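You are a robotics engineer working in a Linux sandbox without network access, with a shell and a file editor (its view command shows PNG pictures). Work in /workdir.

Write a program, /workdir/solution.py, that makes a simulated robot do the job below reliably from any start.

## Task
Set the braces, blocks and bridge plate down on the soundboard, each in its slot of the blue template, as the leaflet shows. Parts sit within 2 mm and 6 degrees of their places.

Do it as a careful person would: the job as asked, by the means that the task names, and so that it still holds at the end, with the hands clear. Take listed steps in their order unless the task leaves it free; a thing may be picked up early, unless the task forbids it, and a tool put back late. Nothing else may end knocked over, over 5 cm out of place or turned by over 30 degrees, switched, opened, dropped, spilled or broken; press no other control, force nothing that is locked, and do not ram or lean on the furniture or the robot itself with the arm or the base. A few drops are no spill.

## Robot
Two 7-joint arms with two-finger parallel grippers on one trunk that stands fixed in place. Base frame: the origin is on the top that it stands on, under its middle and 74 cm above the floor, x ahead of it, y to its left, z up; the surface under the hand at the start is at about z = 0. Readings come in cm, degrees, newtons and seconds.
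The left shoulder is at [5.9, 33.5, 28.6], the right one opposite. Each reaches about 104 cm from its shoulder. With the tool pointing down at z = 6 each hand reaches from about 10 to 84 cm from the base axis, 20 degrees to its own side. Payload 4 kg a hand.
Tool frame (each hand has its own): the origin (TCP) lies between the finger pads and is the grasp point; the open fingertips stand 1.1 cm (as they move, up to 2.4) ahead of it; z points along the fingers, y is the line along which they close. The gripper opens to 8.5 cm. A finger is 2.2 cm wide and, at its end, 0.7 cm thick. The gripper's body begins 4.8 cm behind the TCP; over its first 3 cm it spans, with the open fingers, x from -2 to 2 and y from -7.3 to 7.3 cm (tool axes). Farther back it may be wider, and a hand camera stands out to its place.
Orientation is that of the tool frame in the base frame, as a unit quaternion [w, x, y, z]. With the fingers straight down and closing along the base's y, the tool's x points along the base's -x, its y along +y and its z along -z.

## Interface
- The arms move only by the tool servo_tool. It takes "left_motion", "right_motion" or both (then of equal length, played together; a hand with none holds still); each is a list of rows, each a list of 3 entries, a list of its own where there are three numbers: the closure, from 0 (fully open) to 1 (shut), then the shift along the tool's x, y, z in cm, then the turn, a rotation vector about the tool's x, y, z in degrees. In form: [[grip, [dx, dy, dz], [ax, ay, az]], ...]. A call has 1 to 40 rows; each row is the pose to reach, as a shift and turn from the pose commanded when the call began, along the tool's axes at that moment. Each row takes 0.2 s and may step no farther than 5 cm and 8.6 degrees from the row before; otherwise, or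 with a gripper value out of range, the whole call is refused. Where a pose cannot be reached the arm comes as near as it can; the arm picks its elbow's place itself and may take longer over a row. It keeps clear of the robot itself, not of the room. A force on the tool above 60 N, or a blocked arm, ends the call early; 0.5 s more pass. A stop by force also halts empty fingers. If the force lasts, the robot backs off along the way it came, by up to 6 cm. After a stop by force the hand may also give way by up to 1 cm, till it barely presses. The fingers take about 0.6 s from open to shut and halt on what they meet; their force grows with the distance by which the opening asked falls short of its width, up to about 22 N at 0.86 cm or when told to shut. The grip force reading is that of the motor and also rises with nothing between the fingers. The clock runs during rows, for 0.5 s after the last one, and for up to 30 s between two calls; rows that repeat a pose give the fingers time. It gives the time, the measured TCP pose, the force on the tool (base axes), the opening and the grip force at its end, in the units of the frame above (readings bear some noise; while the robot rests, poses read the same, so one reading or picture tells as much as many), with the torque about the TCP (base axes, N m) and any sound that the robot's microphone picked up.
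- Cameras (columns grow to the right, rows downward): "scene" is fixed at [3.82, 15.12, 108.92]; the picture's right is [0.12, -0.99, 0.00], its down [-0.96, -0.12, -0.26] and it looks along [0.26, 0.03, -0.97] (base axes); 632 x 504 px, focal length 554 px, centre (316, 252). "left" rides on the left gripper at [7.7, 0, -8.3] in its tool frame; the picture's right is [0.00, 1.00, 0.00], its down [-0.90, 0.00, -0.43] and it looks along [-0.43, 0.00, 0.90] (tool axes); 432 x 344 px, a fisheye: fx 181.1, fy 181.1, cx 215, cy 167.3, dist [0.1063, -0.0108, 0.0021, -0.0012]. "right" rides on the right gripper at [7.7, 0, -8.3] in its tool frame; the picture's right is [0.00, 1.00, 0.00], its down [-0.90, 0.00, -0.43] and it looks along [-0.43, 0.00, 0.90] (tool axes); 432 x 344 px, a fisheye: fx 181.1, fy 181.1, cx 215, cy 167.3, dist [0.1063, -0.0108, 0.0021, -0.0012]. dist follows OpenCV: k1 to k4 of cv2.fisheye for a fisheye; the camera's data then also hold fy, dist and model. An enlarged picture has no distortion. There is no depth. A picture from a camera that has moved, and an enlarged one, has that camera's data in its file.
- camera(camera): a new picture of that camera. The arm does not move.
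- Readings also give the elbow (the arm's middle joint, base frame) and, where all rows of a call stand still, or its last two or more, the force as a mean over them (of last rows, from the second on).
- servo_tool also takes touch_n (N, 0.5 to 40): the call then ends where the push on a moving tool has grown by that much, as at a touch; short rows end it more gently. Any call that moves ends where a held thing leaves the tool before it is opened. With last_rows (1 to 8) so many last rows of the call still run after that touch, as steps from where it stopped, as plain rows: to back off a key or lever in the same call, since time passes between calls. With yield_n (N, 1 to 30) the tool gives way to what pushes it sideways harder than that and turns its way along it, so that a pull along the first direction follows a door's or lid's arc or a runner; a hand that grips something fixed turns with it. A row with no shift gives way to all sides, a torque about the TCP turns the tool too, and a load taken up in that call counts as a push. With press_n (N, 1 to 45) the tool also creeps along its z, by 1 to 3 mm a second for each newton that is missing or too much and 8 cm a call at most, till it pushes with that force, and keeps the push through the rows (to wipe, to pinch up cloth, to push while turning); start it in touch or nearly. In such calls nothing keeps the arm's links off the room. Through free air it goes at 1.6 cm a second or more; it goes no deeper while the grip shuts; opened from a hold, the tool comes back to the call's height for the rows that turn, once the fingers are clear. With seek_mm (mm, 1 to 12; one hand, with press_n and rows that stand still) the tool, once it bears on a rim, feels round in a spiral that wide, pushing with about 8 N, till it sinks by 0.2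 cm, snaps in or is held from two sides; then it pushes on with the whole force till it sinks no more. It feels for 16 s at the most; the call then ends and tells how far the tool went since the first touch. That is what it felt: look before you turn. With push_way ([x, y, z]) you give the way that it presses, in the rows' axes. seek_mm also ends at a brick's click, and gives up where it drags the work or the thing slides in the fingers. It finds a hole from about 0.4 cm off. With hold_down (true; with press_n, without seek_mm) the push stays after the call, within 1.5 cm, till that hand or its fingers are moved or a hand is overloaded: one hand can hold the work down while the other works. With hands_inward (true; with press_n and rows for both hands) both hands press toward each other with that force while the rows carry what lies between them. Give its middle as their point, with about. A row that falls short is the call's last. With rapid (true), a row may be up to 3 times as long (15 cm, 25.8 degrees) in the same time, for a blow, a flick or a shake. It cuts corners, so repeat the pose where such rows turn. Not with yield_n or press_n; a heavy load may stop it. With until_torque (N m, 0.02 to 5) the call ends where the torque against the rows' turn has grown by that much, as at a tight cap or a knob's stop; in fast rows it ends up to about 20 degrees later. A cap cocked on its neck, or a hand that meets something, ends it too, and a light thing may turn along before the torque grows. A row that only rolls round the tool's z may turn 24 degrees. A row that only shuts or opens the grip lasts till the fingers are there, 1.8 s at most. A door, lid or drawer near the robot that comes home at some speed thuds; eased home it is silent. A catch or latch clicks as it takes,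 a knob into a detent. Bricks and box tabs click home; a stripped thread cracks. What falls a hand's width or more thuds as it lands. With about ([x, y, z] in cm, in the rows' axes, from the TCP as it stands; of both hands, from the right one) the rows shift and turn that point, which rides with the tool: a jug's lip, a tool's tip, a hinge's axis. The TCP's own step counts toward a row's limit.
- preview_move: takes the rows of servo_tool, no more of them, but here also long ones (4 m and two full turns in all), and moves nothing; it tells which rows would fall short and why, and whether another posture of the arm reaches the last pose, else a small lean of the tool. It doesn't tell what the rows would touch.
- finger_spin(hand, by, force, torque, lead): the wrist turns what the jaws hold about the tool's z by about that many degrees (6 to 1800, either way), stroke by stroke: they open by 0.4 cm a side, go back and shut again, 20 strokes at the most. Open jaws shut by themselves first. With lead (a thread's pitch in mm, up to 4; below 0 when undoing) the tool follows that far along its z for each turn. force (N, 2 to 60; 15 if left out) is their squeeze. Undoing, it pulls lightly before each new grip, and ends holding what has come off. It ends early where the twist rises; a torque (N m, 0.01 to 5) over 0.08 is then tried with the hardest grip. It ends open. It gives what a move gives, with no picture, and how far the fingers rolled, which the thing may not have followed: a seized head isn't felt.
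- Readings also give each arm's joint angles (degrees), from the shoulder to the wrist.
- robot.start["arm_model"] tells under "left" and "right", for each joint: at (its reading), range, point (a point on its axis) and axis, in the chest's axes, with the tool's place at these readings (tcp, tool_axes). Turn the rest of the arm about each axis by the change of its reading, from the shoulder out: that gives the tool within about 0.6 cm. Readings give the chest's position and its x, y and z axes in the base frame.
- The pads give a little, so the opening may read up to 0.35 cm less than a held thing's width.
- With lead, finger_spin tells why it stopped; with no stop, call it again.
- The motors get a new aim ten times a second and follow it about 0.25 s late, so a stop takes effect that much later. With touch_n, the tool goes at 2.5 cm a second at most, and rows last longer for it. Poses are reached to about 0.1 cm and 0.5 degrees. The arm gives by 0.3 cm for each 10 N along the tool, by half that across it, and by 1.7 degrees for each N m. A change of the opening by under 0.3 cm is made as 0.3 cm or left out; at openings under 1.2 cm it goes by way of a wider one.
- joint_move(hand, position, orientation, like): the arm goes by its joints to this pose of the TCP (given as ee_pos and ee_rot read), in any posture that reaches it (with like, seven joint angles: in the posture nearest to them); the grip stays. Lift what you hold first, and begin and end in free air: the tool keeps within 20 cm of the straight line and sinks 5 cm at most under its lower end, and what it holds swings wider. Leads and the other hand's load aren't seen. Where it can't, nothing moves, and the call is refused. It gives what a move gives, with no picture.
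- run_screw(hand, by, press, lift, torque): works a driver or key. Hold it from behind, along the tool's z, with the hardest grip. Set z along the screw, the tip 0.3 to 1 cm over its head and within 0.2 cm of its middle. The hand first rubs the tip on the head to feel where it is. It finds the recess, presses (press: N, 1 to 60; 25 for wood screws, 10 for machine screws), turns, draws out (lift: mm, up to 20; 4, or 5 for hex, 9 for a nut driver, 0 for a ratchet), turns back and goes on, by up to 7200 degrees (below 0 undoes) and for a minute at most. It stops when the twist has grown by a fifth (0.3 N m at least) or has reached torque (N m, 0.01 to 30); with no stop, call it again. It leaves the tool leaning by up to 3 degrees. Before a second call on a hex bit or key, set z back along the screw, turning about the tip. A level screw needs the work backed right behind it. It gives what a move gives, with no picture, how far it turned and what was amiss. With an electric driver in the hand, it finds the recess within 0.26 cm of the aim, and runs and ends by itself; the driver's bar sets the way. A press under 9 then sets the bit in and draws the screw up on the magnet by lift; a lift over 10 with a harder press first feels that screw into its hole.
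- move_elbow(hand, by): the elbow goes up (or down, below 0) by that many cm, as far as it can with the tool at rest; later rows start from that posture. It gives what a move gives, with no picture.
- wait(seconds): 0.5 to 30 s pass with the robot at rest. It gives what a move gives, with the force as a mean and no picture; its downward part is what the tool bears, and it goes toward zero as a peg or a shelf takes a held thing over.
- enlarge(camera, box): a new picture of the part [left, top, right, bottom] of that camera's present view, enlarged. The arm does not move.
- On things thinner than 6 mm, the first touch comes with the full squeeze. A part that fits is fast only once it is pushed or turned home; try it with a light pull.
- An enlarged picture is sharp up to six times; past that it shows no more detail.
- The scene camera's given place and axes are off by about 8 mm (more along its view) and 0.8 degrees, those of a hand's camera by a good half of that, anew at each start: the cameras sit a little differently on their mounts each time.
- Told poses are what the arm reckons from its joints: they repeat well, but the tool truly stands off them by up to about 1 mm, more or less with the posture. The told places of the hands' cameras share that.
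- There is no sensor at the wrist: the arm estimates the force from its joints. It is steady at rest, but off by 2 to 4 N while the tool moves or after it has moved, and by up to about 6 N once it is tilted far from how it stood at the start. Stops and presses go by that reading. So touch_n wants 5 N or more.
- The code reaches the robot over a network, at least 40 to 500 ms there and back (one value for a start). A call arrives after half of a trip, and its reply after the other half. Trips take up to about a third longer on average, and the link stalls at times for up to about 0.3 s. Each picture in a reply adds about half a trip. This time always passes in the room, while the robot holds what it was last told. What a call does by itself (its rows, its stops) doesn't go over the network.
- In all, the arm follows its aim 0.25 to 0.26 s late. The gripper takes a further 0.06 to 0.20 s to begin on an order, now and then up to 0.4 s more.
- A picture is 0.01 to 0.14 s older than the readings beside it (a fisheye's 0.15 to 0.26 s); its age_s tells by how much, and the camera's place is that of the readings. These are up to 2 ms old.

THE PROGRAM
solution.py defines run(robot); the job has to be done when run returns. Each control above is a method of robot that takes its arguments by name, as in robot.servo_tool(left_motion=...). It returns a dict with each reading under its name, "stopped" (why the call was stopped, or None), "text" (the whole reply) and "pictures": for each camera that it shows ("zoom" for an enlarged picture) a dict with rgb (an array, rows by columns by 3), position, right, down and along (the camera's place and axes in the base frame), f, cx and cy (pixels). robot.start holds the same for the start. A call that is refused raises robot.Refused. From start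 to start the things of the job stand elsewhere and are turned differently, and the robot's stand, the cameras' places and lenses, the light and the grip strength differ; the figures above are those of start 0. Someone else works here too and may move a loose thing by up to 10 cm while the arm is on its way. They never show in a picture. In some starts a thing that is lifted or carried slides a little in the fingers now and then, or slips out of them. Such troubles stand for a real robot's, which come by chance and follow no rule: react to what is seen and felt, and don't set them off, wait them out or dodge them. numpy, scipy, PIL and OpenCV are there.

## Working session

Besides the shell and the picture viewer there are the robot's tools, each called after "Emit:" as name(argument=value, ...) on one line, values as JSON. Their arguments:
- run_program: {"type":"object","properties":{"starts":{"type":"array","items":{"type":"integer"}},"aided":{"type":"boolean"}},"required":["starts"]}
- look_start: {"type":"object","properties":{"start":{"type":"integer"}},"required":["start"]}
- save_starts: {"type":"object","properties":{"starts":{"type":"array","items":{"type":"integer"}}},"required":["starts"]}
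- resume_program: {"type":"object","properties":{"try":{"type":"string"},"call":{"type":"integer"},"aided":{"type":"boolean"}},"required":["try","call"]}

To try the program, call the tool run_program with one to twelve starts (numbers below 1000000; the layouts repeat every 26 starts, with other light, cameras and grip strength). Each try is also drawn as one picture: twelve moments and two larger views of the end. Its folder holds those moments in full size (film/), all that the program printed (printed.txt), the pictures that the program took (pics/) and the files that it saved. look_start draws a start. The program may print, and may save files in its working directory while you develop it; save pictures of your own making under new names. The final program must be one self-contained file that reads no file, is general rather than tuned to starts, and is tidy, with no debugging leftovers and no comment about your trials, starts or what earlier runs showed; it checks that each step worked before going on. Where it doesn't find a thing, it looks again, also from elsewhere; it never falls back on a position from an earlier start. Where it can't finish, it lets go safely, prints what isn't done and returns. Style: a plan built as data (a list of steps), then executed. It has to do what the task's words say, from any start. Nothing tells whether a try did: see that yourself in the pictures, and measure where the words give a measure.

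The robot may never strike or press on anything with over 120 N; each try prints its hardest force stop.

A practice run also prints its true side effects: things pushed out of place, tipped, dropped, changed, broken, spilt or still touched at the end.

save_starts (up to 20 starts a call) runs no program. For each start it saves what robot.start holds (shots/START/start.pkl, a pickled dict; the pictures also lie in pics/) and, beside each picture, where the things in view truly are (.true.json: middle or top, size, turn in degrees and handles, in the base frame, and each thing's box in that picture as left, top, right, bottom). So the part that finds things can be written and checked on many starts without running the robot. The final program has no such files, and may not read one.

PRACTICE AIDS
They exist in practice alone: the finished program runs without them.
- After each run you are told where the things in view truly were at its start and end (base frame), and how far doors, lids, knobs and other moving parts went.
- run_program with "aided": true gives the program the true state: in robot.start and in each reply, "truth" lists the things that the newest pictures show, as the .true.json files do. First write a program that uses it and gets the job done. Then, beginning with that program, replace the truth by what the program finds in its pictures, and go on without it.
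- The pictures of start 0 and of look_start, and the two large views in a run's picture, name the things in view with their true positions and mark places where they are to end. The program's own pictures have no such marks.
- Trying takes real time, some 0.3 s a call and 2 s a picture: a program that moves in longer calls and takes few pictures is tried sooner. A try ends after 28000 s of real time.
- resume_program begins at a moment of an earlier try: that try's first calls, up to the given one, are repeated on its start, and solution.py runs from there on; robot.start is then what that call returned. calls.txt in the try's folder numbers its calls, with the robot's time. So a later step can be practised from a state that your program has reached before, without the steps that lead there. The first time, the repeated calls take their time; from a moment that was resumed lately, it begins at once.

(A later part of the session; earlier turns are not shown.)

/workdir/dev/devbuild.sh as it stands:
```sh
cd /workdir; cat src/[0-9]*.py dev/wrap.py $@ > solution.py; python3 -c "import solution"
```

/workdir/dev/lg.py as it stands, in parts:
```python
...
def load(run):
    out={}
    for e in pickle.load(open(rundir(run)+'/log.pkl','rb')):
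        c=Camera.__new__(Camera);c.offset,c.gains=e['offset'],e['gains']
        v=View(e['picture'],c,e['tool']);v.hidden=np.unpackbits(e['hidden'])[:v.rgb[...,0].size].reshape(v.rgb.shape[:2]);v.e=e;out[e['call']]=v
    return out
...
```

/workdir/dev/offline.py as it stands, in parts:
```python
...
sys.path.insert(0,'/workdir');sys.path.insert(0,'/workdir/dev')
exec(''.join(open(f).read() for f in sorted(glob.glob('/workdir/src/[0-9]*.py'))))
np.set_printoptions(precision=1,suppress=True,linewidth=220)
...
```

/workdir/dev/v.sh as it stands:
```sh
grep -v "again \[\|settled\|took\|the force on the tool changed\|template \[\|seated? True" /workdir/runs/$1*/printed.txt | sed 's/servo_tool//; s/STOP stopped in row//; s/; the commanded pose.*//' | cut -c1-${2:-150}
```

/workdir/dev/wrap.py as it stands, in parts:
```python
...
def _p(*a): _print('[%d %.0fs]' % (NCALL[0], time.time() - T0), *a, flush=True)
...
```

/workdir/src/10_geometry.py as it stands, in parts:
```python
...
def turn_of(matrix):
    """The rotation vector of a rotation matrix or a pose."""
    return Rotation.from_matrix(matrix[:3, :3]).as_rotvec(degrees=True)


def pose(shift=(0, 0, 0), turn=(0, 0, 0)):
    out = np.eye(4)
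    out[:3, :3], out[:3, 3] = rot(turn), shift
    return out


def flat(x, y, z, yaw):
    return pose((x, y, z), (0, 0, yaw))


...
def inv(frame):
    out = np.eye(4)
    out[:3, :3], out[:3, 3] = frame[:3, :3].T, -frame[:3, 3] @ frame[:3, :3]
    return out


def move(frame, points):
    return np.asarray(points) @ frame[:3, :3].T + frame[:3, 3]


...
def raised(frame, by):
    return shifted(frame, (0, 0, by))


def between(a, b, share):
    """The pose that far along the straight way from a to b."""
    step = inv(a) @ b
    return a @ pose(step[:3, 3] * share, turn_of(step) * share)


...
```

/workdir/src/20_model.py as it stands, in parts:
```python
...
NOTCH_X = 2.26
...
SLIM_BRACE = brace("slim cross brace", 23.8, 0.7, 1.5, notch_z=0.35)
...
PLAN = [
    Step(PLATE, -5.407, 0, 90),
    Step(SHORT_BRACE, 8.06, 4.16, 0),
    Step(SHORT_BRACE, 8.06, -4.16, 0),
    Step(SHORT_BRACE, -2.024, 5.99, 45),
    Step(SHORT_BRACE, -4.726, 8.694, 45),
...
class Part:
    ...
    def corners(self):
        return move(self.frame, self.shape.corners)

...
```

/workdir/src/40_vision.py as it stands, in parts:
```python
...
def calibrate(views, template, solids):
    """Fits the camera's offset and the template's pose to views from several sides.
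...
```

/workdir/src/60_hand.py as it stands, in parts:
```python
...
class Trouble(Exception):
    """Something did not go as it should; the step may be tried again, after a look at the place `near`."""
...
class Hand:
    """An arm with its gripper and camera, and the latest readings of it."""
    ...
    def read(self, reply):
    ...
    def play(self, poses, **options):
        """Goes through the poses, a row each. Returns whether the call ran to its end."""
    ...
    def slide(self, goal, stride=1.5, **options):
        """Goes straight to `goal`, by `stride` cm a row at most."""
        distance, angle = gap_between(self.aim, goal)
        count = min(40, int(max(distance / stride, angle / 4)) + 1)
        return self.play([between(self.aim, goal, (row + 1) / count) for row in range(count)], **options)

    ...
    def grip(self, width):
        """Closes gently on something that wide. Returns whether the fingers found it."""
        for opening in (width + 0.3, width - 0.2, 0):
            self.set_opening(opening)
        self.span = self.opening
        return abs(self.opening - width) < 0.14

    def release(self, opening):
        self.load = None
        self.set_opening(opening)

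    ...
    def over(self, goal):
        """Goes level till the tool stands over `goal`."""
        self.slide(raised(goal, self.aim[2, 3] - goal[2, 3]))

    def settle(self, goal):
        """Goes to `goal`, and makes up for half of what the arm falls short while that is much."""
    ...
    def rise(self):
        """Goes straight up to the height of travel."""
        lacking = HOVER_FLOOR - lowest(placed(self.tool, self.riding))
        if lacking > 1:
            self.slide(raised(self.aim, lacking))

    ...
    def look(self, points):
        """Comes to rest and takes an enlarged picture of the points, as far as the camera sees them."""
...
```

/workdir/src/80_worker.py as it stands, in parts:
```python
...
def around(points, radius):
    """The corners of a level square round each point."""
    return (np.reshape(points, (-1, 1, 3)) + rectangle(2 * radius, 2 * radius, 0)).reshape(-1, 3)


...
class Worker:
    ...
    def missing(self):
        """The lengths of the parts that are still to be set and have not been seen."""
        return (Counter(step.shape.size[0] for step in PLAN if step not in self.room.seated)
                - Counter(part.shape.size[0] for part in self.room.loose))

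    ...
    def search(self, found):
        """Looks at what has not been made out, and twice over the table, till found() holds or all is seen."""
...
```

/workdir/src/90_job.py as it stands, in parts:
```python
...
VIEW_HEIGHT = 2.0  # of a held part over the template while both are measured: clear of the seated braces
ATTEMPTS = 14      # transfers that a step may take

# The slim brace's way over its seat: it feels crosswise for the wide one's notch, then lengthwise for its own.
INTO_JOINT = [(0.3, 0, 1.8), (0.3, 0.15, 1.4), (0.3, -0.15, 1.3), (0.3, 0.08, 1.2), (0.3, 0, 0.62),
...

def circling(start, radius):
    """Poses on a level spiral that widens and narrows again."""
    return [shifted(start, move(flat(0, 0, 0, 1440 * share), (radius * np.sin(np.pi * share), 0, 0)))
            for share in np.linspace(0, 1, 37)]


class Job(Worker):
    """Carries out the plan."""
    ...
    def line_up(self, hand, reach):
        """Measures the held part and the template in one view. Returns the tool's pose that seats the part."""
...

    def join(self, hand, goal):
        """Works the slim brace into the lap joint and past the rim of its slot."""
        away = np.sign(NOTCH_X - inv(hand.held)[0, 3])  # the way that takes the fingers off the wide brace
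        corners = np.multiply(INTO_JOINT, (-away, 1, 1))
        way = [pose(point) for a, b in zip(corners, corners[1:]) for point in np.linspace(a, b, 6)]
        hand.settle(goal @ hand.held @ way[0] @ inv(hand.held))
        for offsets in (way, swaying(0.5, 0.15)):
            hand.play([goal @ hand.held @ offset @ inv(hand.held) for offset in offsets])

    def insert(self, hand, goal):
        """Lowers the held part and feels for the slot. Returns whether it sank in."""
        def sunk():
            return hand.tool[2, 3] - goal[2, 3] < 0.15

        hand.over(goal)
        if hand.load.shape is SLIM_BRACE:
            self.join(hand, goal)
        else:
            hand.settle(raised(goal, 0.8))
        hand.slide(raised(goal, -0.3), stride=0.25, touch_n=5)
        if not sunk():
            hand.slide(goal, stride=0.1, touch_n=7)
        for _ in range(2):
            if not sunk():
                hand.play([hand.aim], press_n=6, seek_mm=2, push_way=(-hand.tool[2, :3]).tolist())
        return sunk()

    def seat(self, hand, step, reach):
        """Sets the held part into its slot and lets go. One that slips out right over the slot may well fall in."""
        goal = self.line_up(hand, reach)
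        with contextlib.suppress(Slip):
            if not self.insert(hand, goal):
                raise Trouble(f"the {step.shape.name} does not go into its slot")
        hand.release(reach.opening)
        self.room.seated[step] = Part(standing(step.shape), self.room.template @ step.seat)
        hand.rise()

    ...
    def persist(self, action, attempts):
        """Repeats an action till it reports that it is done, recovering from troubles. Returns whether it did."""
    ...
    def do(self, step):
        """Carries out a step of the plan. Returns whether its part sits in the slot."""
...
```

```bash
cd /workdir; for s in 7 9; do grep -h "\] D \|Trouble\|seek\|held\|seated" runs/020_start$s/printed.txt | sed 's/servo_tool.*seek.*STOP/SEEK/; s/mm.*//' | cut -c1-100 | head -42; echo; done
```

```text
[43 29s]    held [-0.7  0.3  0. ] 
[56 34s]    seated? [np.True_, np.True_]
[78 46s]    held [-0.7  0.   0. ] 
[85 55s] D [ 0.  0. -0.] True 0.2 [[1.5, 3.0], [1.5, 3.0]]
[90 57s]    held [0.3 0.1 0. ] 
[98 76s]     SEEK None
[99 85s]     SEEK None
[101 86s] D [-0.8  0.5 -0.3] False 3.4 [[1.5, 3.0], [1.9, 3.4]]
[106 88s]    held [0.  0.2 0. ] 
[116 108s]     SEEK None
[117 115s]     SEEK None
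[119 116s] D [-0.1 -0.6 -0.3] False 2.1 [[1.4, 3.0], [1.5, 3.6]]
[124 118s]    held [ 2.1 -0.3  0. ] 
[131 133s]     SEEK None
[132 142s]     SEEK None
[134 143s] D [-0.8  1.  -0.2] True 1.5 [[1.5, 3.1], [1.9, 3.4]]
[139 145s]    held [-1. -0.  0.] 
[149 162s]     SEEK None
[150 170s]     SEEK None
[152 171s] D [-0.8  0.2 -0.3] False 6.8 [[1.8, 2.8], [1.5, 5.0]]
[157 173s]    held None
[162 175s]    held None
[167 177s]    held None
[167 177s] Trouble: the slim cross brace cannot be lined up with its slot.
[194 194s]    held [0.9 0.1 0. ] 
[202 209s]     SEEK None
[203 216s]     SEEK None
[205 217s] D [-0.  0.  0.] False 12.0 [[1.9, 2.8], [1.9, 4.8]]
[210 219s]    held [ 3.  -0.3 -0. ] 
[217 227s]     SEEK None
[218 234s]     SEEK None
[220 235s] D [-0.6  0.1 -0.1] False 10.5 [[1.8, 2.8], [1.8, 4.7]]
[225 237s]    held [-0.2  0.2  0. ] 
[235 252s]     SEEK None
[236 259s]     SEEK None
[238 260s] D [-0.7 -0.9 -0.2] False 8.5 [[1.8, 2.9], [1.4, 4.9]]
[243 262s]    held [ 1.2 -0.1  0. ] 
[252 273s]     SEEK None
[253 280s]     SEEK None
[255 281s] D [0.8 1.  0.2] False 7.2 [[1.9, 2.8], [1.4, 4.9]]
[260 282s]    held [-0.4 -0.1  0. ] 
[269 296s]     SEEK None

[46 31s]    held [-0.1  0.3  0. ] 
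[51 41s]     SEEK stopped in row 1 (left hand): it sank and bears again, or is held from two sides; 
[58 44s]    seated? [np.True_, np.True_]
[83 57s]    held [-0.  0.  0.] 
[91 67s] D [-0.  0. -0.] True -0.2 [[1.5, 3.0], [1.5, 3.0]]
[96 70s]    held [ 0. -0.  0.] 
[106 80s] D [-0.4 -0.2  0.3] True 0.1 [[1.5, 3.0], [1.5, 3.0]]
[111 83s]    held [-0.1 -0.1 -0. ] 
[121 93s] D [-0.1 -0.9  0.2] True -0.3 [[1.5, 3.0], [1.5, 3.0]]
[126 96s]    held [0.  0.2 0. ] 
[133 106s] D [ 0.9  0.7 -0. ] True 0.1 [[1.5, 3.0], [1.5, 3.0]]
[138 108s]    held [0.1 0.  0. ] 
[148 124s]     SEEK None
[149 132s]     SEEK None
[151 134s] D [-0.8  0.2  0.1] False 3.4 [[1.5, 2.9], [1.8, 3.4]]
[156 136s]    held [0.2 0.  0. ] 
[164 154s]     SEEK None
[165 162s]     SEEK None
[167 163s] D [0.9 0.7 0.2] False 8.7 [[1.9, 2.8], [1.4, 5.0]]
[172 165s]    held None
[177 167s]    held None
[182 169s]    held None
[182 169s] Trouble: the slim cross brace cannot be lined up with its slot.
[209 187s]    held [0.6 0.2 0. ] 
[219 203s]     SEEK None
[220 210s]     SEEK None
[222 211s] D [-0.  0.  0.] False 8.7 [[1.8, 2.8], [1.4, 5.0]]
[227 213s]    held None
[232 215s]    held None
[237 217s]    held None
[237 217s] Trouble: the slim cross brace cannot be lined up with its slot.
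[265 231s]    held [ 0. -0.  0.] 
[274 247s]     SEEK None
[275 255s]     SEEK None
[277 255s] D [0. 0. 0.] False 8.9 [[1.9, 2.8], [1.4, 5.0]]
[282 258s]    held None
[287 259s]    held None
[292 261s]    held None
[292 261s] Trouble: the slim cross brace cannot be lined up with its slot.
```

```bash
cd /workdir; cat > dev/ed.py <<'E'
P='/workdir/src/';J=P+'90_job.py'
def sub(p,a,b):
    s=open(p).read();assert s.count(a)==1,(p,a,s.count(a));open(p,'w').write(s.replace(a,b))
def cut(p,a,b,new):
    s=open(p).read();i=s.index(a);j=s.index(b,i) if b else len(s);open(p,'w').write(s[:i]+new+s[j:])
E
python3 - <<'E'
exec(open('/workdir/dev/ed.py').read())
cut(J,"# The slim brace's way","def circling",'''# The slim brace's way down: x, y and z of its notch from its seat, the dip of its long end, and its yaw.
INTO_JOINT = [
    (0.3, 0, 1.8, 0, 0), (0.3, 0.15, 1.4, 0, 0), (0.3, -0.15, 1.3, 0, 0),        # crosswise, into the other's notch
    (0.3, 0.08, 1.2, 0, 0), (0.3, 0, 0.62, 0, 0), (-0.15, 0, 0.56, 0, 0),        # lengthwise, till its own drops on
    (0, 0, 0.55, 0, 0)]
INTO_SLOT = [
    (0.08, 0, 0.55, 0.4, 0), (0.08, 0, 0.55, 0.9, 0.7), (0.08, 0, 0.55, 1.4, -0.7),  # the long end dips and sways in
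    (0.08, 0, 0.55, 1.8, 0.4), (0, 0, 0.55, 2, -0.2), (-0.12, 0, 0.55, 2, 0),        # and butts on the slot's end,
    (-0.12, 0.06, 0.35, 1.3, 0.3), (-0.12, -0.06, 0.2, 0.7, -0.3), (-0.1, 0.04, 0.08, 0.2, 0.2),  # the rest follows
    (0, 0, 0.05, 0, 0)]


def way_through(stations):
    """The poses of the slim brace, from its seat, that lead through the stations."""
    rows = np.vstack([np.linspace(a, b, 4, endpoint=False) for a, b in zip(stations, stations[1:])] + stations[-1:])
    return [pose((x + NOTCH_X, y, z), (0, -dip, yaw)) @ pose((-NOTCH_X, 0, 0)) for x, y, z, dip, yaw in rows]


''')
cut(J,'    def join(','    def seat(','''    def join(self, hand, goal):
        """Works the slim brace into the lap joint and its slot. Returns whether it may be let go."""
        def tools(stations):
            return [goal @ hand.held @ offset @ inv(hand.held) for offset in way_through(stations)]

        hand.settle(tools(INTO_JOINT)[0])
        hand.play(tools(INTO_JOINT))
        hand.play(tools(INTO_SLOT))
        return self.press(hand, goal) < 0.15

    def press(self, hand, goal):
        """Lowers the held part till it bears. Returns how far it then is over its seat."""
        hand.slide(raised(goal, -0.3), stride=0.25, touch_n=5)
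        if hand.tool[2, 3] - goal[2, 3] > SUNK:
            hand.slide(goal, stride=0.1, touch_n=7)
        return hand.tool[2, 3] - goal[2, 3]

    def insert(self, hand, goal):
        """Lowers the held part and feels for the slot. Returns whether it sank in."""
        hand.over(goal)
        if hand.load.shape is SLIM_BRACE:
            return self.join(hand, goal)
        hand.settle(raised(goal, 0.8))
        height = self.press(hand, goal)
        for _ in range(2):
            if height > SUNK:
                hand.play([hand.aim], press_n=6, seek_mm=2, push_way=(-hand.tool[2, :3]).tolist())
                height = hand.tool[2, 3] - goal[2, 3]
        return height <= SUNK

''')
sub(J,'ATTEMPTS = 14 ','SUNK = 0.15        # over its seat, a part counts as in its slot\nATTEMPTS = 14 ')
E
cat > /tmp/x3.py <<'E'

def _run(robot):
    job = Job(robot); rng = np.random.default_rng(int(abs(job.hands[0].camera.gains[0]) * 1e6))
    job.calibrate(job.hands[0], 0)
    job.search(lambda: 23.8 not in job.missing() and len(job.room.loose) > 11)
    job.persist(lambda: job.do(PLAN[7]), 4)
    def state(self, hand):
        self.look(hand, around(move(hand.tool @ hand.held, SLIM_BRACE.corners[:4]), 4))
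        return [t['foot_top_z'] for t in robot.last['truth'] if 'cross' in t['name']]
    def seat(self, hand, step, reach):
        part = hand.load
        for k in range(12):
            true = self.line_up(hand, reach)
            d = rng.uniform(-1, 1, 3) * (0.1, 0.1, 0.4) * (k > 0)
            goal = true @ hand.held @ flat(d[0], d[1], 0, d[2]) @ inv(hand.held)
            ok = self.insert(hand, goal); dz = 10 * (hand.tool[2, 3] - goal[2, 3])
            hand.release(reach.opening); s = state(self, hand)
            _p('D', np.round(d * (10, 10, 1), 1), ok, '%.1f' % dz, s)
            if s[0][0] > 1.65: break
            hand.slide(raised(true, (s[1][0] + s[1][1]) / 2 - 2.22)); hand.grip(0.7); hand.load = part
            hand.rise()
        raise SystemExit
    Job.seat = seat
    try: job.persist(lambda: job.do(PLAN[8]), 1)
    except SystemExit: pass
E
sh dev/devbuild.sh /tmp/x3.py
```

```text
(no output)
```

Emit:
run_program(starts=[7,9], aided=true)

```text
start 7: the program ran to its end; ended at 227 s after 153 calls; force stops 0; side effects: br x high is still touched; picture: runs/021_start7/film.png
truly, at the start (base frame, cm): wide cross brace middle [40.6, 26.2, 0.8], turned 3.0 degrees; slim cross brace middle [41.5, 22.2, 0.8], turned -2.0 degrees; transverse bar middle [42.9, 19.1, 0.9], turned 1.0 degrees; long tone bar middle [46.9, 38.4, 0.7], turned -13.0 degrees; short tone bar middle [31.9, 40.0, 0.7], turned 13.0 degrees; short brace middle [51.1, 16.0, 0.7], turned -13.0 degrees; short brace middle [10.5, 4.1, 0.7], turned 48.0 degrees; short brace middle [38.8, 12.3, 0.7], turned -120.0 degrees; short brace middle [29.9, 17.4, 0.7], turned 143.0 degrees; short brace middle [22.4, 36.9, 0.7], turned -48.0 degrees; short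 brace middle [19.9, 31.9, 0.7], turned -174.0 degrees; neck block middle [21.3, 23.9, 2.5], turned 63.0 degrees; tail block middle [31.0, 31.9, 2.5], turned 54.0 degrees; bridge plate middle [43.2, 32.6, 1.1], turned -84.0 degrees; leaflet middle [64.7, 1.4, 13.3], turned -89.0 degrees; plate rest middle [43.2, 32.6, 0.4], turned -84.0 degrees
truly, at the end (base frame, cm): wide cross brace middle [34.1, -9.6, 2.2], turned -45.0 degrees; slim cross brace middle [38.4, -6.7, 4.6], turned -135.0 degrees; transverse bar middle [42.9, 19.1, 0.9], turned 1.0 degrees; long tone bar middle [46.9, 38.4, 0.7], turned -13.0 degrees; short tone bar middle [31.9, 40.0, 0.7], turned 13.0 degrees; short brace middle [51.1, 16.0, 0.7], turned -13.0 degrees; short brace middle [10.5, 4.1, 0.7], turned 48.0 degrees; short brace middle [38.8, 12.3, 0.7], turned -120.0 degrees; short brace middle [29.9, 17.4, 0.7], turned 143.0 degrees; short brace middle [22.4, 36.9, 0.7], turned -48.0 degrees; short brace middle [19.9, 31.9, 0.7], turned -174.0 degrees; neck block middle [21.3, 23.9, 2.5], turned 63.0 degrees; tail block middle [31.0, 31.9, 2.5], turned 54.0 degrees; bridge plate middle [43.2, 32.6, 1.1], turned -84.0 degrees; leaflet middle [64.7, 1.4, 13.3], turned -89.0 degrees; cream coil middle [29.5, -38.2, 0.7], turned -90.0 degrees

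start 9: the program ran to its end; ended at 254 s after 145 calls; force stops 0; side effects: br x high is still touched; picture: runs/021_start9/film.png
truly, at the start (base frame, cm): wide cross brace middle [35.7, 27.6, 0.8], turned -3.0 degrees; slim cross brace middle [39.6, 23.7, 0.8], turned 0.0 degrees; transverse bar middle [39.4, 18.9, 0.9], turned 7.0 degrees; long tone bar middle [18.8, 16.9, 0.7], turned 7.0 degrees; short tone bar middle [32.9, 11.5, 0.7], turned -15.0 degrees; short brace middle [16.4, 12.0, 0.7], turned -153.0 degrees; short brace middle [48.5, 12.2, 0.7], turned -102.0 degrees; short brace middle [10.2, 1.7, 0.7], turned -64.0 degrees; short brace middle [41.9, 12.4, 0.7], turned -128.0 degrees; short brace middle [11.7, 23.0, 0.7], turned -70.0 degrees; short brace middle [16.7, 29.2, 0.7], turned 145.0 degrees; neck block middle [30.6, 36.1, 2.5], turned -1.0 degrees; tail block middle [24.0, 21.7, 2.5], turned -104.0 degrees; bridge plate middle [43.3, 34.1, 1.1], turned -96.0 degrees; plate rest middle [43.3, 34.1, 0.4], turned -96.0 degrees; leaflet middle [64.4, 9.2, 13.3], turned -91.0 degrees
truly, at the end (base frame, cm): wide cross brace middle [34.1, -9.6, 2.2], turned -45.0 degrees; slim cross brace middle [38.1, -10.7, 4.6], turned -135.0 degrees; transverse bar middle [39.4, 18.9, 0.9], turned 7.0 degrees; long tone bar middle [18.8, 16.9, 0.7], turned 7.0 degrees; short tone bar middle [32.9, 11.5, 0.7], turned -15.0 degrees; short brace middle [16.4, 12.0, 0.7], turned -153.0 degrees; short brace middle [48.5, 12.2, 0.7], turned -102.0 degrees; short brace middle [10.2, 1.7, 0.7], turned -64.0 degrees; short brace middle [41.9, 12.4, 0.7], turned -128.0 degrees; short brace middle [11.7, 23.0, 0.7], turned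 -70.0 degrees; short brace middle [16.7, 29.2, 0.7], turned 145.0 degrees; neck block middle [30.6, 36.1, 2.5], turned -1.0 degrees; tail block middle [24.0, 21.7, 2.5], turned -104.0 degrees; bridge plate middle [43.3, 34.1, 1.1], turned -96.0 degrees; cream coil middle [29.5, -38.2, 0.7], turned -90.0 degrees; bar magnet middle [37.4, -41.4, 1.8], turned -90.0 degrees
```

```bash
cd /workdir; for s in 7 9; do grep -h "\] D \|Trouble\|seek\|seated" runs/021_start$s/printed.txt | sed 's/servo_tool.*seek.*STOP/SEEK/; s/mm.*//' | cut -c1-100 | head -42; echo; done
```

```text
[57 33s]    seated? [np.True_, np.True_]
[92 53s] D [ 0.  0. -0.] False 5.0 [[1.4, 3.1], [1.5, 4.0]]
[113 67s] D [-0.8  0.5 -0.3] False 1.9 [[1.5, 3.0], [1.5, 3.4]]
[134 81s] D [-0.1 -0.6 -0.3] False 6.6 [[1.5, 3.0], [1.5, 4.2]]
[153 88s] Trouble: the slim cross brace cannot be lined up with its slot.

[52 38s]     SEEK stopped in row 1 (left hand): it sank and bears again, or is held from two sides; 
[59 40s]    seated? [np.True_, np.True_]
[89 59s] D [-0.  0. -0.] True -0.2 [[1.5, 3.0], [1.5, 3.0]]
[107 75s] D [-0.4 -0.2  0.3] False 6.1 [[1.5, 3.0], [1.5, 3.9]]
[126 88s] D [-0.1 -0.9  0.2] False 7.9 [[1.5, 3.0], [1.5, 4.2]]
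[145 96s] Trouble: the slim cross brace cannot be lined up with its slot.
```

```bash
cd /workdir; cat > /tmp/x4.py <<'E'

def _run(robot):
    job = Job(robot)
    job.calibrate(job.hands[0], 0)
    job.search(lambda: 23.8 not in job.missing() and len(job.room.loose) > 11)
    job.persist(lambda: job.do(PLAN[7]), 4)
    def join(self, hand, goal):
        def tools(stations):
            return [goal @ hand.held @ offset @ inv(hand.held) for offset in way_through(stations)]
        hand.settle(tools(INTO_JOINT)[0]); S = INTO_JOINT + INTO_SLOT; f0 = hand.force
        for a, b in zip(S, S[1:]):
            hand.play(tools([a, b]))
            e = inv(goal @ hand.held) @ hand.tool @ hand.held
            n = move(e, (NOTCH_X, 0, 0)) - (NOTCH_X, 0, 0); t = turn_of(e)
            _p('D', np.array(b), np.r_[n, -t[1], t[2]], np.round((hand.force - f0) @ (goal @ hand.held)[:3, :3]), [t['foot_top_z'] for t in robot.last['truth'] if 'cross' in t['name']])
        raise SystemExit
    Job.join = join
    try: job.persist(lambda: job.do(PLAN[8]), 1)
    except SystemExit: pass
E
sh dev/devbuild.sh /tmp/x4.py
```

```text
(no output)
```

Emit:
run_program(starts=[7], aided=true)

```text
start 7: the program ran to its end; ended at 149 s after 96 calls; force stops 0; side effects: br x high is still touched; picture: runs/022_start7/film.png
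truly, at the start (base frame, cm): wide cross brace middle [40.6, 26.2, 0.8], turned 3.0 degrees; slim cross brace middle [41.5, 22.2, 0.8], turned -2.0 degrees; transverse bar middle [42.9, 19.1, 0.9], turned 1.0 degrees; long tone bar middle [46.9, 38.4, 0.7], turned -13.0 degrees; short tone bar middle [31.9, 40.0, 0.7], turned 13.0 degrees; short brace middle [51.1, 16.0, 0.7], turned -13.0 degrees; short brace middle [10.5, 4.1, 0.7], turned 48.0 degrees; short brace middle [38.8, 12.3, 0.7], turned -120.0 degrees; short brace middle [29.9, 17.4, 0.7], turned 143.0 degrees; short brace middle [22.4, 36.9, 0.7], turned -48.0 degrees; short brace middle [19.9, 31.9, 0.7], turned -174.0 degrees; neck block middle [21.3, 23.9, 2.5], turned 63.0 degrees; tail block middle [31.0, 31.9, 2.5], turned 54.0 degrees; bridge plate middle [43.2, 32.6, 1.1], turned -84.0 degrees; leaflet middle [64.7, 1.4, 13.3], turned -89.0 degrees; plate rest middle [43.2, 32.6, 0.4], turned -84.0 degrees
truly, at the end (base frame, cm): wide cross brace middle [34.2, -9.6, 2.2], turned -45.0 degrees; slim cross brace middle [37.3, -9.8, 2.9], turned -135.0 degrees; transverse bar middle [42.9, 19.1, 0.9], turned 1.0 degrees; long tone bar middle [46.9, 38.4, 0.7], turned -13.0 degrees; short tone bar middle [31.9, 40.0, 0.7], turned 13.0 degrees; short brace middle [51.1, 16.0, 0.7], turned -13.0 degrees; short brace middle [10.5, 4.1, 0.7], turned 48.0 degrees; short brace middle [38.8, 12.3, 0.7], turned -120.0 degrees; short brace middle [22.4, 36.9, 0.7], turned -48.0 degrees; short brace middle [19.9, 31.9, 0.7], turned -174.0 degrees; neck block middle [21.3, 23.9, 2.5], turned 63.0 degrees; tail block middle [31.0, 31.9, 2.5], turned 54.0 degrees; bridge plate middle [43.2, 32.6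, 1.1], turned -84.0 degrees; leaflet middle [64.7, 1.4, 13.3], turned -89.0 degrees; cream coil middle [29.5, -38.2, 0.7], turned -90.0 degrees; black coil middle [23.9, -38.2, 0.7], turned -90.0 degrees
```

```bash
cd /workdir; for s in 7; do grep -h "\] D \|Trouble\|held" runs/022_start$s/printed.txt | cut -d' ' -f3- | sed 's/  */ /g' | cut -c1-140 | head -42; echo; done
```

```text
 held [-0.4 0.3 0. ] mm [ 0. 0. -0.06] deg
 held [-1.2 -0.2 0. ] mm [-0. 0. 0.05] deg
D [0.3 0.15 1.4 0. 0. ] [ 0.31 0.12 1.37 -0.11 -0.15] [-0. -1. 1.] [[1.5, 3.0], [2.6, 4.2]]
D [ 0.3 -0.15 1.3 0. 0. ] [ 0.25 -0.12 1.28 -0.06 -0.04] [-1. 2. 1.] [[1.5, 3.0], [2.5, 4.2]]
D [0.3 0.08 1.2 0. 0. ] [ 0.28 0.02 1.25 -0.11 -0.04] [-1. 0. 1.] [[1.5, 3.0], [2.5, 4.1]]
D [0.3 0. 0.62 0. 0. ] [ 0.3 0.06 0.87 0.04 -0.15] [-2. -0. 4.] [[1.5, 3.0], [2.1, 3.7]]
D [-0.15 0. 0.56 0. 0. ] [ 0.12 0.08 0.87 0.34 -0.15] [1. 0. 5.] [[1.4, 3.0], [2.2, 3.7]]
D [0. 0. 0.55 0. 0. ] [ 0.09 0.08 0.86 0.09 -0.15] [-1. 0. 5.] [[1.4, 3.0], [2.1, 3.7]]
D [0.08 0. 0.55 0.4 0. ] [ 0.1 0.09 0.87 0.55 -0.04] [-1. 1. 4.] [[1.4, 3.0], [2.1, 3.7]]
D [0.08 0. 0.55 0.9 0.7 ] [0.09 0.07 0.87 1.17 0.62] [-1. 1. 4.] [[1.4, 3.0], [2.0, 3.8]]
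D [ 0.08 0. 0.55 1.4 -0.7 ] [ 0.09 0.07 0.87 1.43 -0.4 ] [-1. -1. 5.] [[1.4, 3.0], [1.9, 3.9]]
D [0.08 0. 0.55 1.8 0.4 ] [0.11 0.08 0.88 1.94 0.47] [-1. 0. 4.] [[1.4, 3.0], [1.8, 3.9]]
D [ 0. 0. 0.55 2. -0.2 ] [0.11 0.09 0.89 2.24 0.21] [-1. 0. 4.] [[1.4, 3.0], [1.8, 4.0]]
D [-0.12 0. 0.55 2. 0. ] [0.05 0.07 0.88 2.34 0.21] [1. 0. 4.] [[1.4, 3.0], [1.7, 4.0]]
D [-0.12 0.06 0.35 1.3 0.3 ] [0.05 0.1 0.86 1.64 0.11] [-0. -2. 8.] [[1.4, 3.0], [1.9, 3.9]]
D [-0.12 -0.06 0.2 0.7 -0.3 ] [ 0.01 0.13 0.86 1. -0.15] [ 1. -1. 10.] [[1.4, 3.0], [2.0, 3.8]]
D [-0.1 0.04 0.08 0.2 0.2 ] [0. 0.14 0.84 0.45 0.21] [ 0. -3. 12.] [[1.4, 3.0], [2.1, 3.7]]
D [0. 0. 0.05 0. 0. ] [-0. 0.14 0.8 0.45 0.32] [-1. -2. 12.] [[1.4, 3.0], [1.9, 3.9]]
```

```bash
cd /workdir; python3 - <<'E'
exec(open('/workdir/dev/ed.py').read())
cut(J,"# The slim brace's way","def circling",'''PECKS = (0, 0.06, -0.06, 0.12, -0.12, 0.03, -0.03, 0.09, -0.09, 0.18, -0.18, 0.15, -0.15, 0.24, -0.24)

# The slim brace's way from the lap joint into its slot: x, y and z of its notch, the dip of its long end, its yaw.
INTO_SLOT = [
    (0, 0, 0.55, 0, 0), (0.12, 0, 0.55, 0.4, 0),                                      # the long end dips,
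    (0.12, 0, 0.55, 1.0, 1.3), (0.12, 0, 0.55, 1.4, -1.5), (0.12, 0, 0.55, 1.8, 1.5),  # sways into the slot
    (0.12, 0, 0.55, 2.1, -0.8), (-0.2, 0, 0.55, 2.1, 0),                              # and butts on its end;
    (-0.2, 0.12, 0.35, 1.4, 0.4), (-0.2, -0.12, 0.2, 0.8, -0.4), (-0.2, 0.12, 0.08, 0.3, 0.4),  # the rest follows
    (0, 0, 0, 0, 0)]


def about_notch(x, y, z, dip=0, yaw=0):
    return pose((x + NOTCH_X, y, z), (0, -dip, yaw)) @ pose((-NOTCH_X, 0, 0))


''')
cut(J,'    def join(','    def press(','''    def join(self, hand, goal):
        """Works the slim brace into the lap joint and its slot. Returns whether it sank in."""
        def tool(*station):
            return goal @ hand.held @ about_notch(*station) @ inv(hand.held)

        def peck(spots, edge):
            """Taps at one spot after the other till the brace gets past an edge at that height. Returns the spot."""
            for spot in spots:
                high, low = tool(*spot, edge + 0.3), tool(*spot, edge - 0.25)
                hand.play([raised(hand.aim, high[2, 3] - hand.aim[2, 3]), high, high, between(high, low, 0.5), low])
                if hand.tool[2, 3] - low[2, 3] < 0.12:
                    return spot
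            raise Trouble("the cross braces do not go together")

        aside = 0.3 * np.sign(inv(hand.held)[0, 3] - NOTCH_X)  # its full height over the other's notch
        hand.settle(tool(aside, 0, 1.85))
        _, y = peck([(aside, y) for y in PECKS], edge=1.55)
        x, _ = peck([(x, y) for x in PECKS], edge=0.8)
        stations = np.add(INTO_SLOT, (x, y / 2, 0, 0, 0))
        hand.play([tool(*row) for a, b in zip(stations, stations[1:]) for row in np.linspace(a, b, 5)[1:]])
        return self.press(hand, goal) <= SUNK

''')
E
cat > /tmp/x3.py <<'E'

def _run(robot):
    job = Job(robot); rng = np.random.default_rng(int(abs(job.hands[0].camera.gains[0]) * 1e6))
    job.calibrate(job.hands[0], 0)
    job.search(lambda: 23.8 not in job.missing() and len(job.room.loose) > 11)
    job.persist(lambda: job.do(PLAN[7]), 4)
    def state(): return [t['foot_top_z'] for t in robot.last['truth'] if 'cross' in t['name']]
    trail = []; old = Hand.play
    def play(self, poses, **k):
        r = old(self, poses, **k)
        if len(poses) == 5 and not k: trail.append('%.0f' % (100 * (self.tool[2, 3] - poses[-1][2, 3])))
        return r
    Hand.play = play
    def seat(self, hand, step, reach):
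        part = hand.load
        for k in range(12):
            true = self.line_up(hand, reach); trail.clear()
            d = rng.uniform(-1, 1, 3) * (0.1, 0.1, 0.4) * (k > 0)
            goal = true @ hand.held @ flat(d[0], d[1], 0, d[2]) @ inv(hand.held)
            try: ok = self.insert(hand, goal)
            except Trouble: ok = None
            dz = 10 * (hand.tool[2, 3] - goal[2, 3])
            hand.release(reach.opening); s = state()
            _p('D', np.round(d * (10, 10, 1), 1), ok, '%.1f' % dz, s, ' '.join(trail))
            if s[0][0] > 1.65 or s[1][1] > 3.5: break
            hand.slide(raised(true, (s[1][0] + s[1][1]) / 2 - 2.22)); hand.grip(0.7); hand.load = part
            hand.rise()
        raise SystemExit
    Job.seat = seat
    try: job.persist(lambda: job.do(PLAN[8]), 1)
    except SystemExit: pass
E
sh dev/devbuild.sh /tmp/x3.py
```

```text
(no output)
```

Emit:
run_program(starts=[7,9], aided=true)

```text
start 7: the program ran to its end; ended at 357 s after 227 calls; force stops 0; side effects: none; picture: runs/023_start7/film.png
truly, at the start (base frame, cm): wide cross brace middle [40.6, 26.2, 0.8], turned 3.0 degrees; slim cross brace middle [41.5, 22.2, 0.8], turned -2.0 degrees; transverse bar middle [42.9, 19.1, 0.9], turned 1.0 degrees; long tone bar middle [46.9, 38.4, 0.7], turned -13.0 degrees; short tone bar middle [31.9, 40.0, 0.7], turned 13.0 degrees; short brace middle [51.1, 16.0, 0.7], turned -13.0 degrees; short brace middle [10.5, 4.1, 0.7], turned 48.0 degrees; short brace middle [38.8, 12.3, 0.7], turned -120.0 degrees; short brace middle [29.9, 17.4, 0.7], turned 143.0 degrees; short brace middle [22.4, 36.9, 0.7], turned -48.0 degrees; short brace middle [19.9, 31.9, 0.7], turned -174.0 degrees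; neck block middle [21.3, 23.9, 2.5], turned 63.0 degrees; tail block middle [31.0, 31.9, 2.5], turned 54.0 degrees; bridge plate middle [43.2, 32.6, 1.1], turned -84.0 degrees; leaflet middle [64.7, 1.4, 13.3], turned -89.0 degrees; plate rest middle [43.2, 32.6, 0.4], turned -84.0 degrees
truly, at the end (base frame, cm): wide cross brace middle [34.1, -9.7, 2.2], turned -45.0 degrees; slim cross brace middle [37.6, -9.3, 2.9], turned -135.0 degrees; transverse bar middle [42.9, 19.1, 0.9], turned 1.0 degrees; long tone bar middle [46.9, 38.4, 0.7], turned -13.0 degrees; short tone bar middle [31.9, 40.0, 0.7], turned 13.0 degrees; short brace middle [51.1, 16.0, 0.7], turned -13.0 degrees; short brace middle [10.5, 4.1, 0.7], turned 48.0 degrees; short brace middle [38.8, 12.3, 0.7], turned -120.0 degrees; short brace middle [22.4, 36.9, 0.7], turned -48.0 degrees; short brace middle [19.9, 31.9, 0.7], turned -174.0 degrees; neck block middle [21.3, 23.9, 2.5], turned 63.0 degrees; tail block middle [31.0, 31.9, 2.5], turned 54.0 degrees; bridge plate middle [43.2, 32.6, 1.1], turned -84.0 degrees; leaflet middle [64.7, 1.4, 13.3], turned -89.0 degrees; cream coil middle [29.5, -38.2, 0.7], turned -90.0 degrees; black coil middle [23.9, -38.2, 0.7], turned -90.0 degrees

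start 9: the program ran to its end; ended at 287 s after 174 calls; force stops 0; side effects: none; picture: runs/023_start9/film.png
truly, at the start (base frame, cm): wide cross brace middle [35.7, 27.6, 0.8], turned -3.0 degrees; slim cross brace middle [39.6, 23.7, 0.8], turned 0.0 degrees; transverse bar middle [39.4, 18.9, 0.9], turned 7.0 degrees; long tone bar middle [18.8, 16.9, 0.7], turned 7.0 degrees; short tone bar middle [32.9, 11.5, 0.7], turned -15.0 degrees; short brace middle [16.4, 12.0, 0.7], turned -153.0 degrees; short brace middle [48.5, 12.2, 0.7], turned -102.0 degrees; short brace middle [10.2, 1.7, 0.7], turned -64.0 degrees; short brace middle [41.9, 12.4, 0.7], turned -128.0 degrees; short brace middle [11.7, 23.0, 0.7], turned -70.0 degrees; short brace middle [16.7, 29.2, 0.7], turned 145.0 degrees; neck block middle [30.6, 36.1, 2.5], turned -1.0 degrees; tail block middle [24.0, 21.7, 2.5], turned -104.0 degrees; bridge plate middle [43.3, 34.1, 1.1], turned -96.0 degrees; plate rest middle [43.3, 34.1, 0.4], turned -96.0 degrees; leaflet middle [64.4, 9.2, 13.3], turned -91.0 degrees
truly, at the end (base frame, cm): wide cross brace middle [34.1, -9.6, 2.2], turned -45.0 degrees; slim cross brace middle [37.5, -9.4, 2.9], turned -135.0 degrees; transverse bar middle [39.4, 18.9, 0.9], turned 7.0 degrees; long tone bar middle [18.8, 16.9, 0.7], turned 7.0 degrees; short tone bar middle [32.9, 11.5, 0.7], turned -15.0 degrees; short brace middle [16.4, 12.0, 0.7], turned -153.0 degrees; short brace middle [48.5, 12.2, 0.7], turned -102.0 degrees; short brace middle [10.2, 1.7, 0.7], turned -64.0 degrees; short brace middle [41.9, 12.4, 0.7], turned -128.0 degrees; short brace middle [11.7, 23.0, 0.7], turned -70.0 degrees; short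 brace middle [16.7, 29.2, 0.7], turned 145.0 degrees; neck block middle [30.6, 36.1, 2.5], turned -1.0 degrees; tail block middle [24.0, 21.7, 2.5], turned -104.0 degrees; bridge plate middle [43.3, 34.1, 1.1], turned -96.0 degrees; cream coil middle [29.5, -38.2, 0.7], turned -90.0 degrees; black coil middle [23.9, -38.2, 0.7], turned -90.0 degrees
```

```bash
cd /workdir; for s in 7 9; do grep -h "\] D \|Trouble\|seek\|seated" runs/023_start$s/printed.txt | sed 's/servo_tool.*seek.*STOP/SEEK/; s/mm.*//' | cut -c1-130 | head -42; echo; done
```

```text
[48 36s]     SEEK None
[55 38s]    seated? [np.True_, np.True_]
[85 56s] D [ 0.  0. -0.] True -0.1 [[1.5, 3.0], [1.5, 3.0]] 1 18 1
[104 66s] D [-0.8  0.5 -0.3] True 0.7 [[1.5, 3.0], [1.5, 3.0]] -0 -4
[123 78s] D [-0.1 -0.6 -0.3] True 0.6 [[1.5, 3.0], [1.5, 3.0]] -10 -3
[144 89s] D [-0.8  1.  -0.2] True 0.3 [[1.5, 3.0], [1.5, 3.0]] 19 19 -2 -0
[161 99s] D [-0.8  0.2 -0.3] True -0.1 [[1.5, 3.0], [1.5, 3.0]] 2 8
[177 110s] D [-0.2  0.5  0. ] True 0.4 [[1.5, 3.0], [1.5, 3.0]] -1 -1
[196 121s] D [-0.6  0.1 -0.1] True 0.2 [[1.5, 3.0], [1.5, 3.0]] -3 -1
[227 139s] D [-0.7 -0.9 -0.2] None 7.4 [[1.5, 3.0], [1.9, 3.9]] -2 19 17 18 35 20 21 18 35 19 36 19 34 18 36 19

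[54 33s]    seated? [np.True_, np.True_]
[86 51s] D [-0.  0. -0.] True -0.2 [[1.5, 3.0], [1.5, 3.0]] 3 2
[103 61s] D [-0.4 -0.2  0.3] True -0.3 [[1.5, 3.0], [1.5, 3.0]] -0 8
[120 73s] D [-0.1 -0.9  0.2] True 0.6 [[1.5, 3.0], [1.5, 3.0]] -2 5
[143 88s] D [ 0.9  0.7 -0. ] True 0.5 [[1.5, 3.0], [1.5, 3.0]] 20 21 -2 21 20 20 20 -2
[174 105s] D [-0.8  0.2  0.1] None 7.3 [[1.5, 3.0], [1.9, 3.9]] 4 18 19 20 19 19 21 21 19 21 18 20 19 19 20 18
```

```bash
cd /workdir; python3 - <<'E'
exec(open('/workdir/dev/ed.py').read())
cut(J,"PECKS =","\n\n# The slim",'''PECKS = [move(flat(0, 0, 0, 137.5 * turn), (0.035 * turn ** 0.5, 0, 0)) for turn in range(45)]  # an even spread''')
sub(J,'''        _, y = peck([(aside, y) for y in PECKS], edge=1.55)
        x, _ = peck([(x, y) for x in PECKS], edge=0.8)
''','''        _, across = peck([(aside, x) for x, _, _ in PECKS], edge=1.55)
        x, y = peck([(x, across + 0.7 * y) for x, y, _ in PECKS], edge=0.8)
''')
E
sh dev/devbuild.sh /tmp/x3.py
```

```text
(no output)
```

Emit:
run_program(starts=[7,9,15,3], aided=true)

```text
start 7: the program ran to its end; ended at 437 s after 289 calls; force stops 0; side effects: none; picture: runs/024_start7/film.png
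truly, at the start (base frame, cm): wide cross brace middle [40.6, 26.2, 0.8], turned 3.0 degrees; slim cross brace middle [41.5, 22.2, 0.8], turned -2.0 degrees; transverse bar middle [42.9, 19.1, 0.9], turned 1.0 degrees; long tone bar middle [46.9, 38.4, 0.7], turned -13.0 degrees; short tone bar middle [31.9, 40.0, 0.7], turned 13.0 degrees; short brace middle [51.1, 16.0, 0.7], turned -13.0 degrees; short brace middle [10.5, 4.1, 0.7], turned 48.0 degrees; short brace middle [38.8, 12.3, 0.7], turned -120.0 degrees; short brace middle [29.9, 17.4, 0.7], turned 143.0 degrees; short brace middle [22.4, 36.9, 0.7], turned -48.0 degrees; short brace middle [19.9, 31.9, 0.7], turned -174.0 degrees; neck block middle [21.3, 23.9, 2.5], turned 63.0 degrees; tail block middle [31.0, 31.9, 2.5], turned 54.0 degrees; bridge plate middle [43.2, 32.6, 1.1], turned -84.0 degrees; leaflet middle [64.7, 1.4, 13.3], turned -89.0 degrees; plate rest middle [43.2, 32.6, 0.4], turned -84.0 degrees
truly, at the end (base frame, cm): wide cross brace middle [34.1, -9.5, 2.2], turned -45.0 degrees; slim cross brace middle [37.1, -9.6, 2.9], turned -135.0 degrees; transverse bar middle [42.9, 19.1, 0.9], turned 1.0 degrees; long tone bar middle [46.9, 38.4, 0.7], turned -13.0 degrees; short tone bar middle [31.9, 40.0, 0.7], turned 13.0 degrees; short brace middle [51.1, 16.0, 0.7], turned -13.0 degrees; short brace middle [10.5, 4.1, 0.7], turned 48.0 degrees; short brace middle [38.8, 12.3, 0.7], turned -120.0 degrees; short brace middle [22.4, 36.9, 0.7], turned -48.0 degrees; short brace middle [19.9, 31.9, 0.7], turned -174.0 degrees; neck block middle [21.3, 23.9, 2.5], turned 63.0 degrees; tail block middle [31.0, 31.9, 2.5], turned 54.0 degrees; bridge plate middle [43.2, 32.6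, 1.1], turned -84.0 degrees; cream coil middle [29.5, -38.2, 0.7], turned -90.0 degrees; leaflet middle [64.7, 1.4, 13.3], turned -89.0 degrees; black coil middle [23.9, -38.2, 0.7], turned -90.0 degrees

start 9: the program ran to its end; ended at 551 s after 323 calls; force stops 0; side effects: br x high is still touched; picture: runs/024_start9/film.png
truly, at the start (base frame, cm): wide cross brace middle [35.7, 27.6, 0.8], turned -3.0 degrees; slim cross brace middle [39.6, 23.7, 0.8], turned 0.0 degrees; transverse bar middle [39.4, 18.9, 0.9], turned 7.0 degrees; long tone bar middle [18.8, 16.9, 0.7], turned 7.0 degrees; short tone bar middle [32.9, 11.5, 0.7], turned -15.0 degrees; short brace middle [16.4, 12.0, 0.7], turned -153.0 degrees; short brace middle [48.5, 12.2, 0.7], turned -102.0 degrees; short brace middle [10.2, 1.7, 0.7], turned -64.0 degrees; short brace middle [41.9, 12.4, 0.7], turned -128.0 degrees; short brace middle [11.7, 23.0, 0.7], turned -70.0 degrees; short brace middle [16.7, 29.2, 0.7], turned 145.0 degrees; neck block middle [30.6, 36.1, 2.5], turned -1.0 degrees; tail block middle [24.0, 21.7, 2.5], turned -104.0 degrees; bridge plate middle [43.3, 34.1, 1.1], turned -96.0 degrees; plate rest middle [43.3, 34.1, 0.4], turned -96.0 degrees; leaflet middle [64.4, 9.2, 13.3], turned -91.0 degrees
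truly, at the end (base frame, cm): wide cross brace middle [34.1, -9.6, 2.2], turned -45.0 degrees; slim cross brace middle [37.2, -9.6, 7.8], turned -135.0 degrees; transverse bar middle [39.4, 18.9, 0.9], turned 7.0 degrees; long tone bar middle [18.8, 16.9, 0.7], turned 7.0 degrees; short tone bar middle [32.9, 11.5, 0.7], turned -15.0 degrees; short brace middle [16.4, 12.0, 0.7], turned -153.0 degrees; short brace middle [48.5, 12.2, 0.7], turned -102.0 degrees; short brace middle [10.2, 1.7, 0.7], turned -64.0 degrees; short brace middle [41.9, 12.4, 0.7], turned -128.0 degrees; short brace middle [11.7, 23.0, 0.7], turned -70.0 degrees; short brace middle [16.7, 29.2, 0.7], turned 145.0 degrees; neck block middle [30.6, 36.1, 2.5], turned -1.0 degrees; tail block middle [24.0, 21.7, 2.5], turned -104.0 degrees; bridge plate middle [43.3, 34.1, 1.1], turned -96.0 degrees; cream coil middle [29.5, -38.2, 0.7], turned -90.0 degrees; black coil middle [23.9, -38.2, 0.7], turned -90.0 degrees

start 15: the program ran to its end; ended at 520 s after 302 calls; force stops 0; side effects: none; picture: runs/024_start15/film.png
truly, at the start (base frame, cm): wide cross brace middle [42.1, 49.1, 0.8], turned 12.0 degrees; slim cross brace middle [39.7, 33.1, 0.8], turned 0.0 degrees; transverse bar middle [37.1, 24.0, 0.9], turned 26.0 degrees; long tone bar middle [11.5, 6.6, 0.7], turned -12.0 degrees; short tone bar middle [10.7, 21.6, 0.7], turned 1.0 degrees; short brace middle [25.7, 38.2, 0.7], turned -72.0 degrees; short brace middle [4.4, 25.2, 0.7], turned 14.0 degrees; short brace middle [11.2, 27.0, 0.7], turned -168.0 degrees; short brace middle [10.8, 16.1, 0.7], turned -105.0 degrees; short brace middle [51.6, 38.0, 0.7], turned -70.0 degrees;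 short brace middle [42.5, 36.8, 0.7], turned -91.0 degrees; neck block middle [20.6, 46.4, 2.5], turned 5.0 degrees; tail block middle [46.7, 19.9, 2.5], turned -7.0 degrees; bridge plate middle [38.1, 41.8, 1.1], turned -92.0 degrees; plate rest middle [38.1, 41.8, 0.4], turned -92.0 degrees; leaflet middle [63.2, 13.4, 13.3], turned -89.0 degrees
truly, at the end (base frame, cm): wide cross brace middle [33.9, 0.2, 2.2], turned -45.0 degrees; slim cross brace middle [37.4, 0.4, 2.6], turned -135.0 degrees; transverse bar middle [37.1, 24.0, 0.9], turned 26.0 degrees; long tone bar middle [11.5, 6.6, 0.7], turned -12.0 degrees; short tone bar middle [10.7, 21.6, 0.7], turned 1.0 degrees; short brace middle [25.7, 38.2, 0.7], turned -72.0 degrees; short brace middle [4.4, 25.2, 0.7], turned 14.0 degrees; short brace middle [11.2, 27.0, 0.7], turned -168.0 degrees; short brace middle [10.8, 16.1, 0.7], turned -105.0 degrees; short brace middle [51.6, 38.0, 0.7], turned -70.0 degrees; short brace middle [42.5, 36.8, 0.7], turned -91.0 degrees; neck block middle [20.6, 46.4, 2.5], turned 5.0 degrees; tail block middle [46.7, 19.9, 2.5], turned -7.0 degrees; bridge plate middle [38.1, 41.8, 1.1], turned -92.0 degrees; leaflet middle [63.2, 13.4, 13.3], turned -89.0 degrees; cream coil middle [29.5, -28.2, 0.7], turned -90.0 degrees

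start 3: the program ran to its end; ended at 140 s after 84 calls; force stops 0; side effects: none; picture: runs/024_start3/film.png
truly, at the start (base frame, cm): wide cross brace middle [35.2, 26.4, 0.8], turned 4.0 degrees; slim cross brace middle [39.7, 23.1, 0.8], turned 0.0 degrees; transverse bar middle [39.5, 17.9, 0.9], turned 0.0 degrees; long tone bar middle [37.3, 12.2, 0.7], turned 17.0 degrees; short tone bar middle [16.6, 39.5, 0.7], turned -30.0 degrees; short brace middle [23.9, 31.8, 0.7], turned -123.0 degrees; short brace middle [56.8, 32.3, 0.7], turned 150.0 degrees; short brace middle [18.2, 11.6, 0.7], turned 155.0 degrees; short brace middle [50.7, 7.7, 0.7], turned 148.0 degrees; short brace middle [33.0, 40.5, 0.7], turned -37.0 degrees; short brace middle [56.2, 36.7, 0.7], turned -104.0 degrees; neck block middle [11.2, 1.7, 2.5], turned 87.0 degrees; tail block middle [5.3, 20.6, 2.5], turned 105.0 degrees; bridge plate middle [40.3, 32.7, 1.1], turned -94.0 degrees; plate rest middle [40.3, 32.7, 0.4], turned -94.0 degrees; leaflet middle [64.1, 2.3, 13.3], turned -90.0 degrees
truly, at the end (base frame, cm): wide cross brace middle [34.1, -9.6, 2.2], turned -45.0 degrees; slim cross brace middle [40.2, 21.6, 0.8], turned -9.0 degrees; transverse bar middle [39.5, 17.9, 0.9], turned 0.0 degrees; long tone bar middle [37.3, 12.2, 0.7], turned 17.0 degrees; short tone bar middle [16.6, 39.5, 0.7], turned -30.0 degrees; short brace middle [23.9, 31.8, 0.7], turned -123.0 degrees; short brace middle [56.8, 32.3, 0.7], turned 150.0 degrees; short brace middle [18.2, 11.6, 0.7], turned 155.0 degrees; short brace middle [50.7, 7.7, 0.7], turned 148.0 degrees; short brace middle [33.0, 40.5, 0.7], turned -37.0 degrees; short brace middle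 [56.2, 36.7, 0.7], turned -104.0 degrees; neck block middle [11.2, 1.7, 2.5], turned 87.0 degrees; tail block middle [5.3, 20.6, 2.5], turned 105.0 degrees; bridge plate middle [40.3, 32.7, 1.1], turned -94.0 degrees; plate rest middle [40.3, 32.7, 0.4], turned -94.0 degrees; leaflet middle [64.1, 2.3, 13.3], turned -90.0 degrees
```

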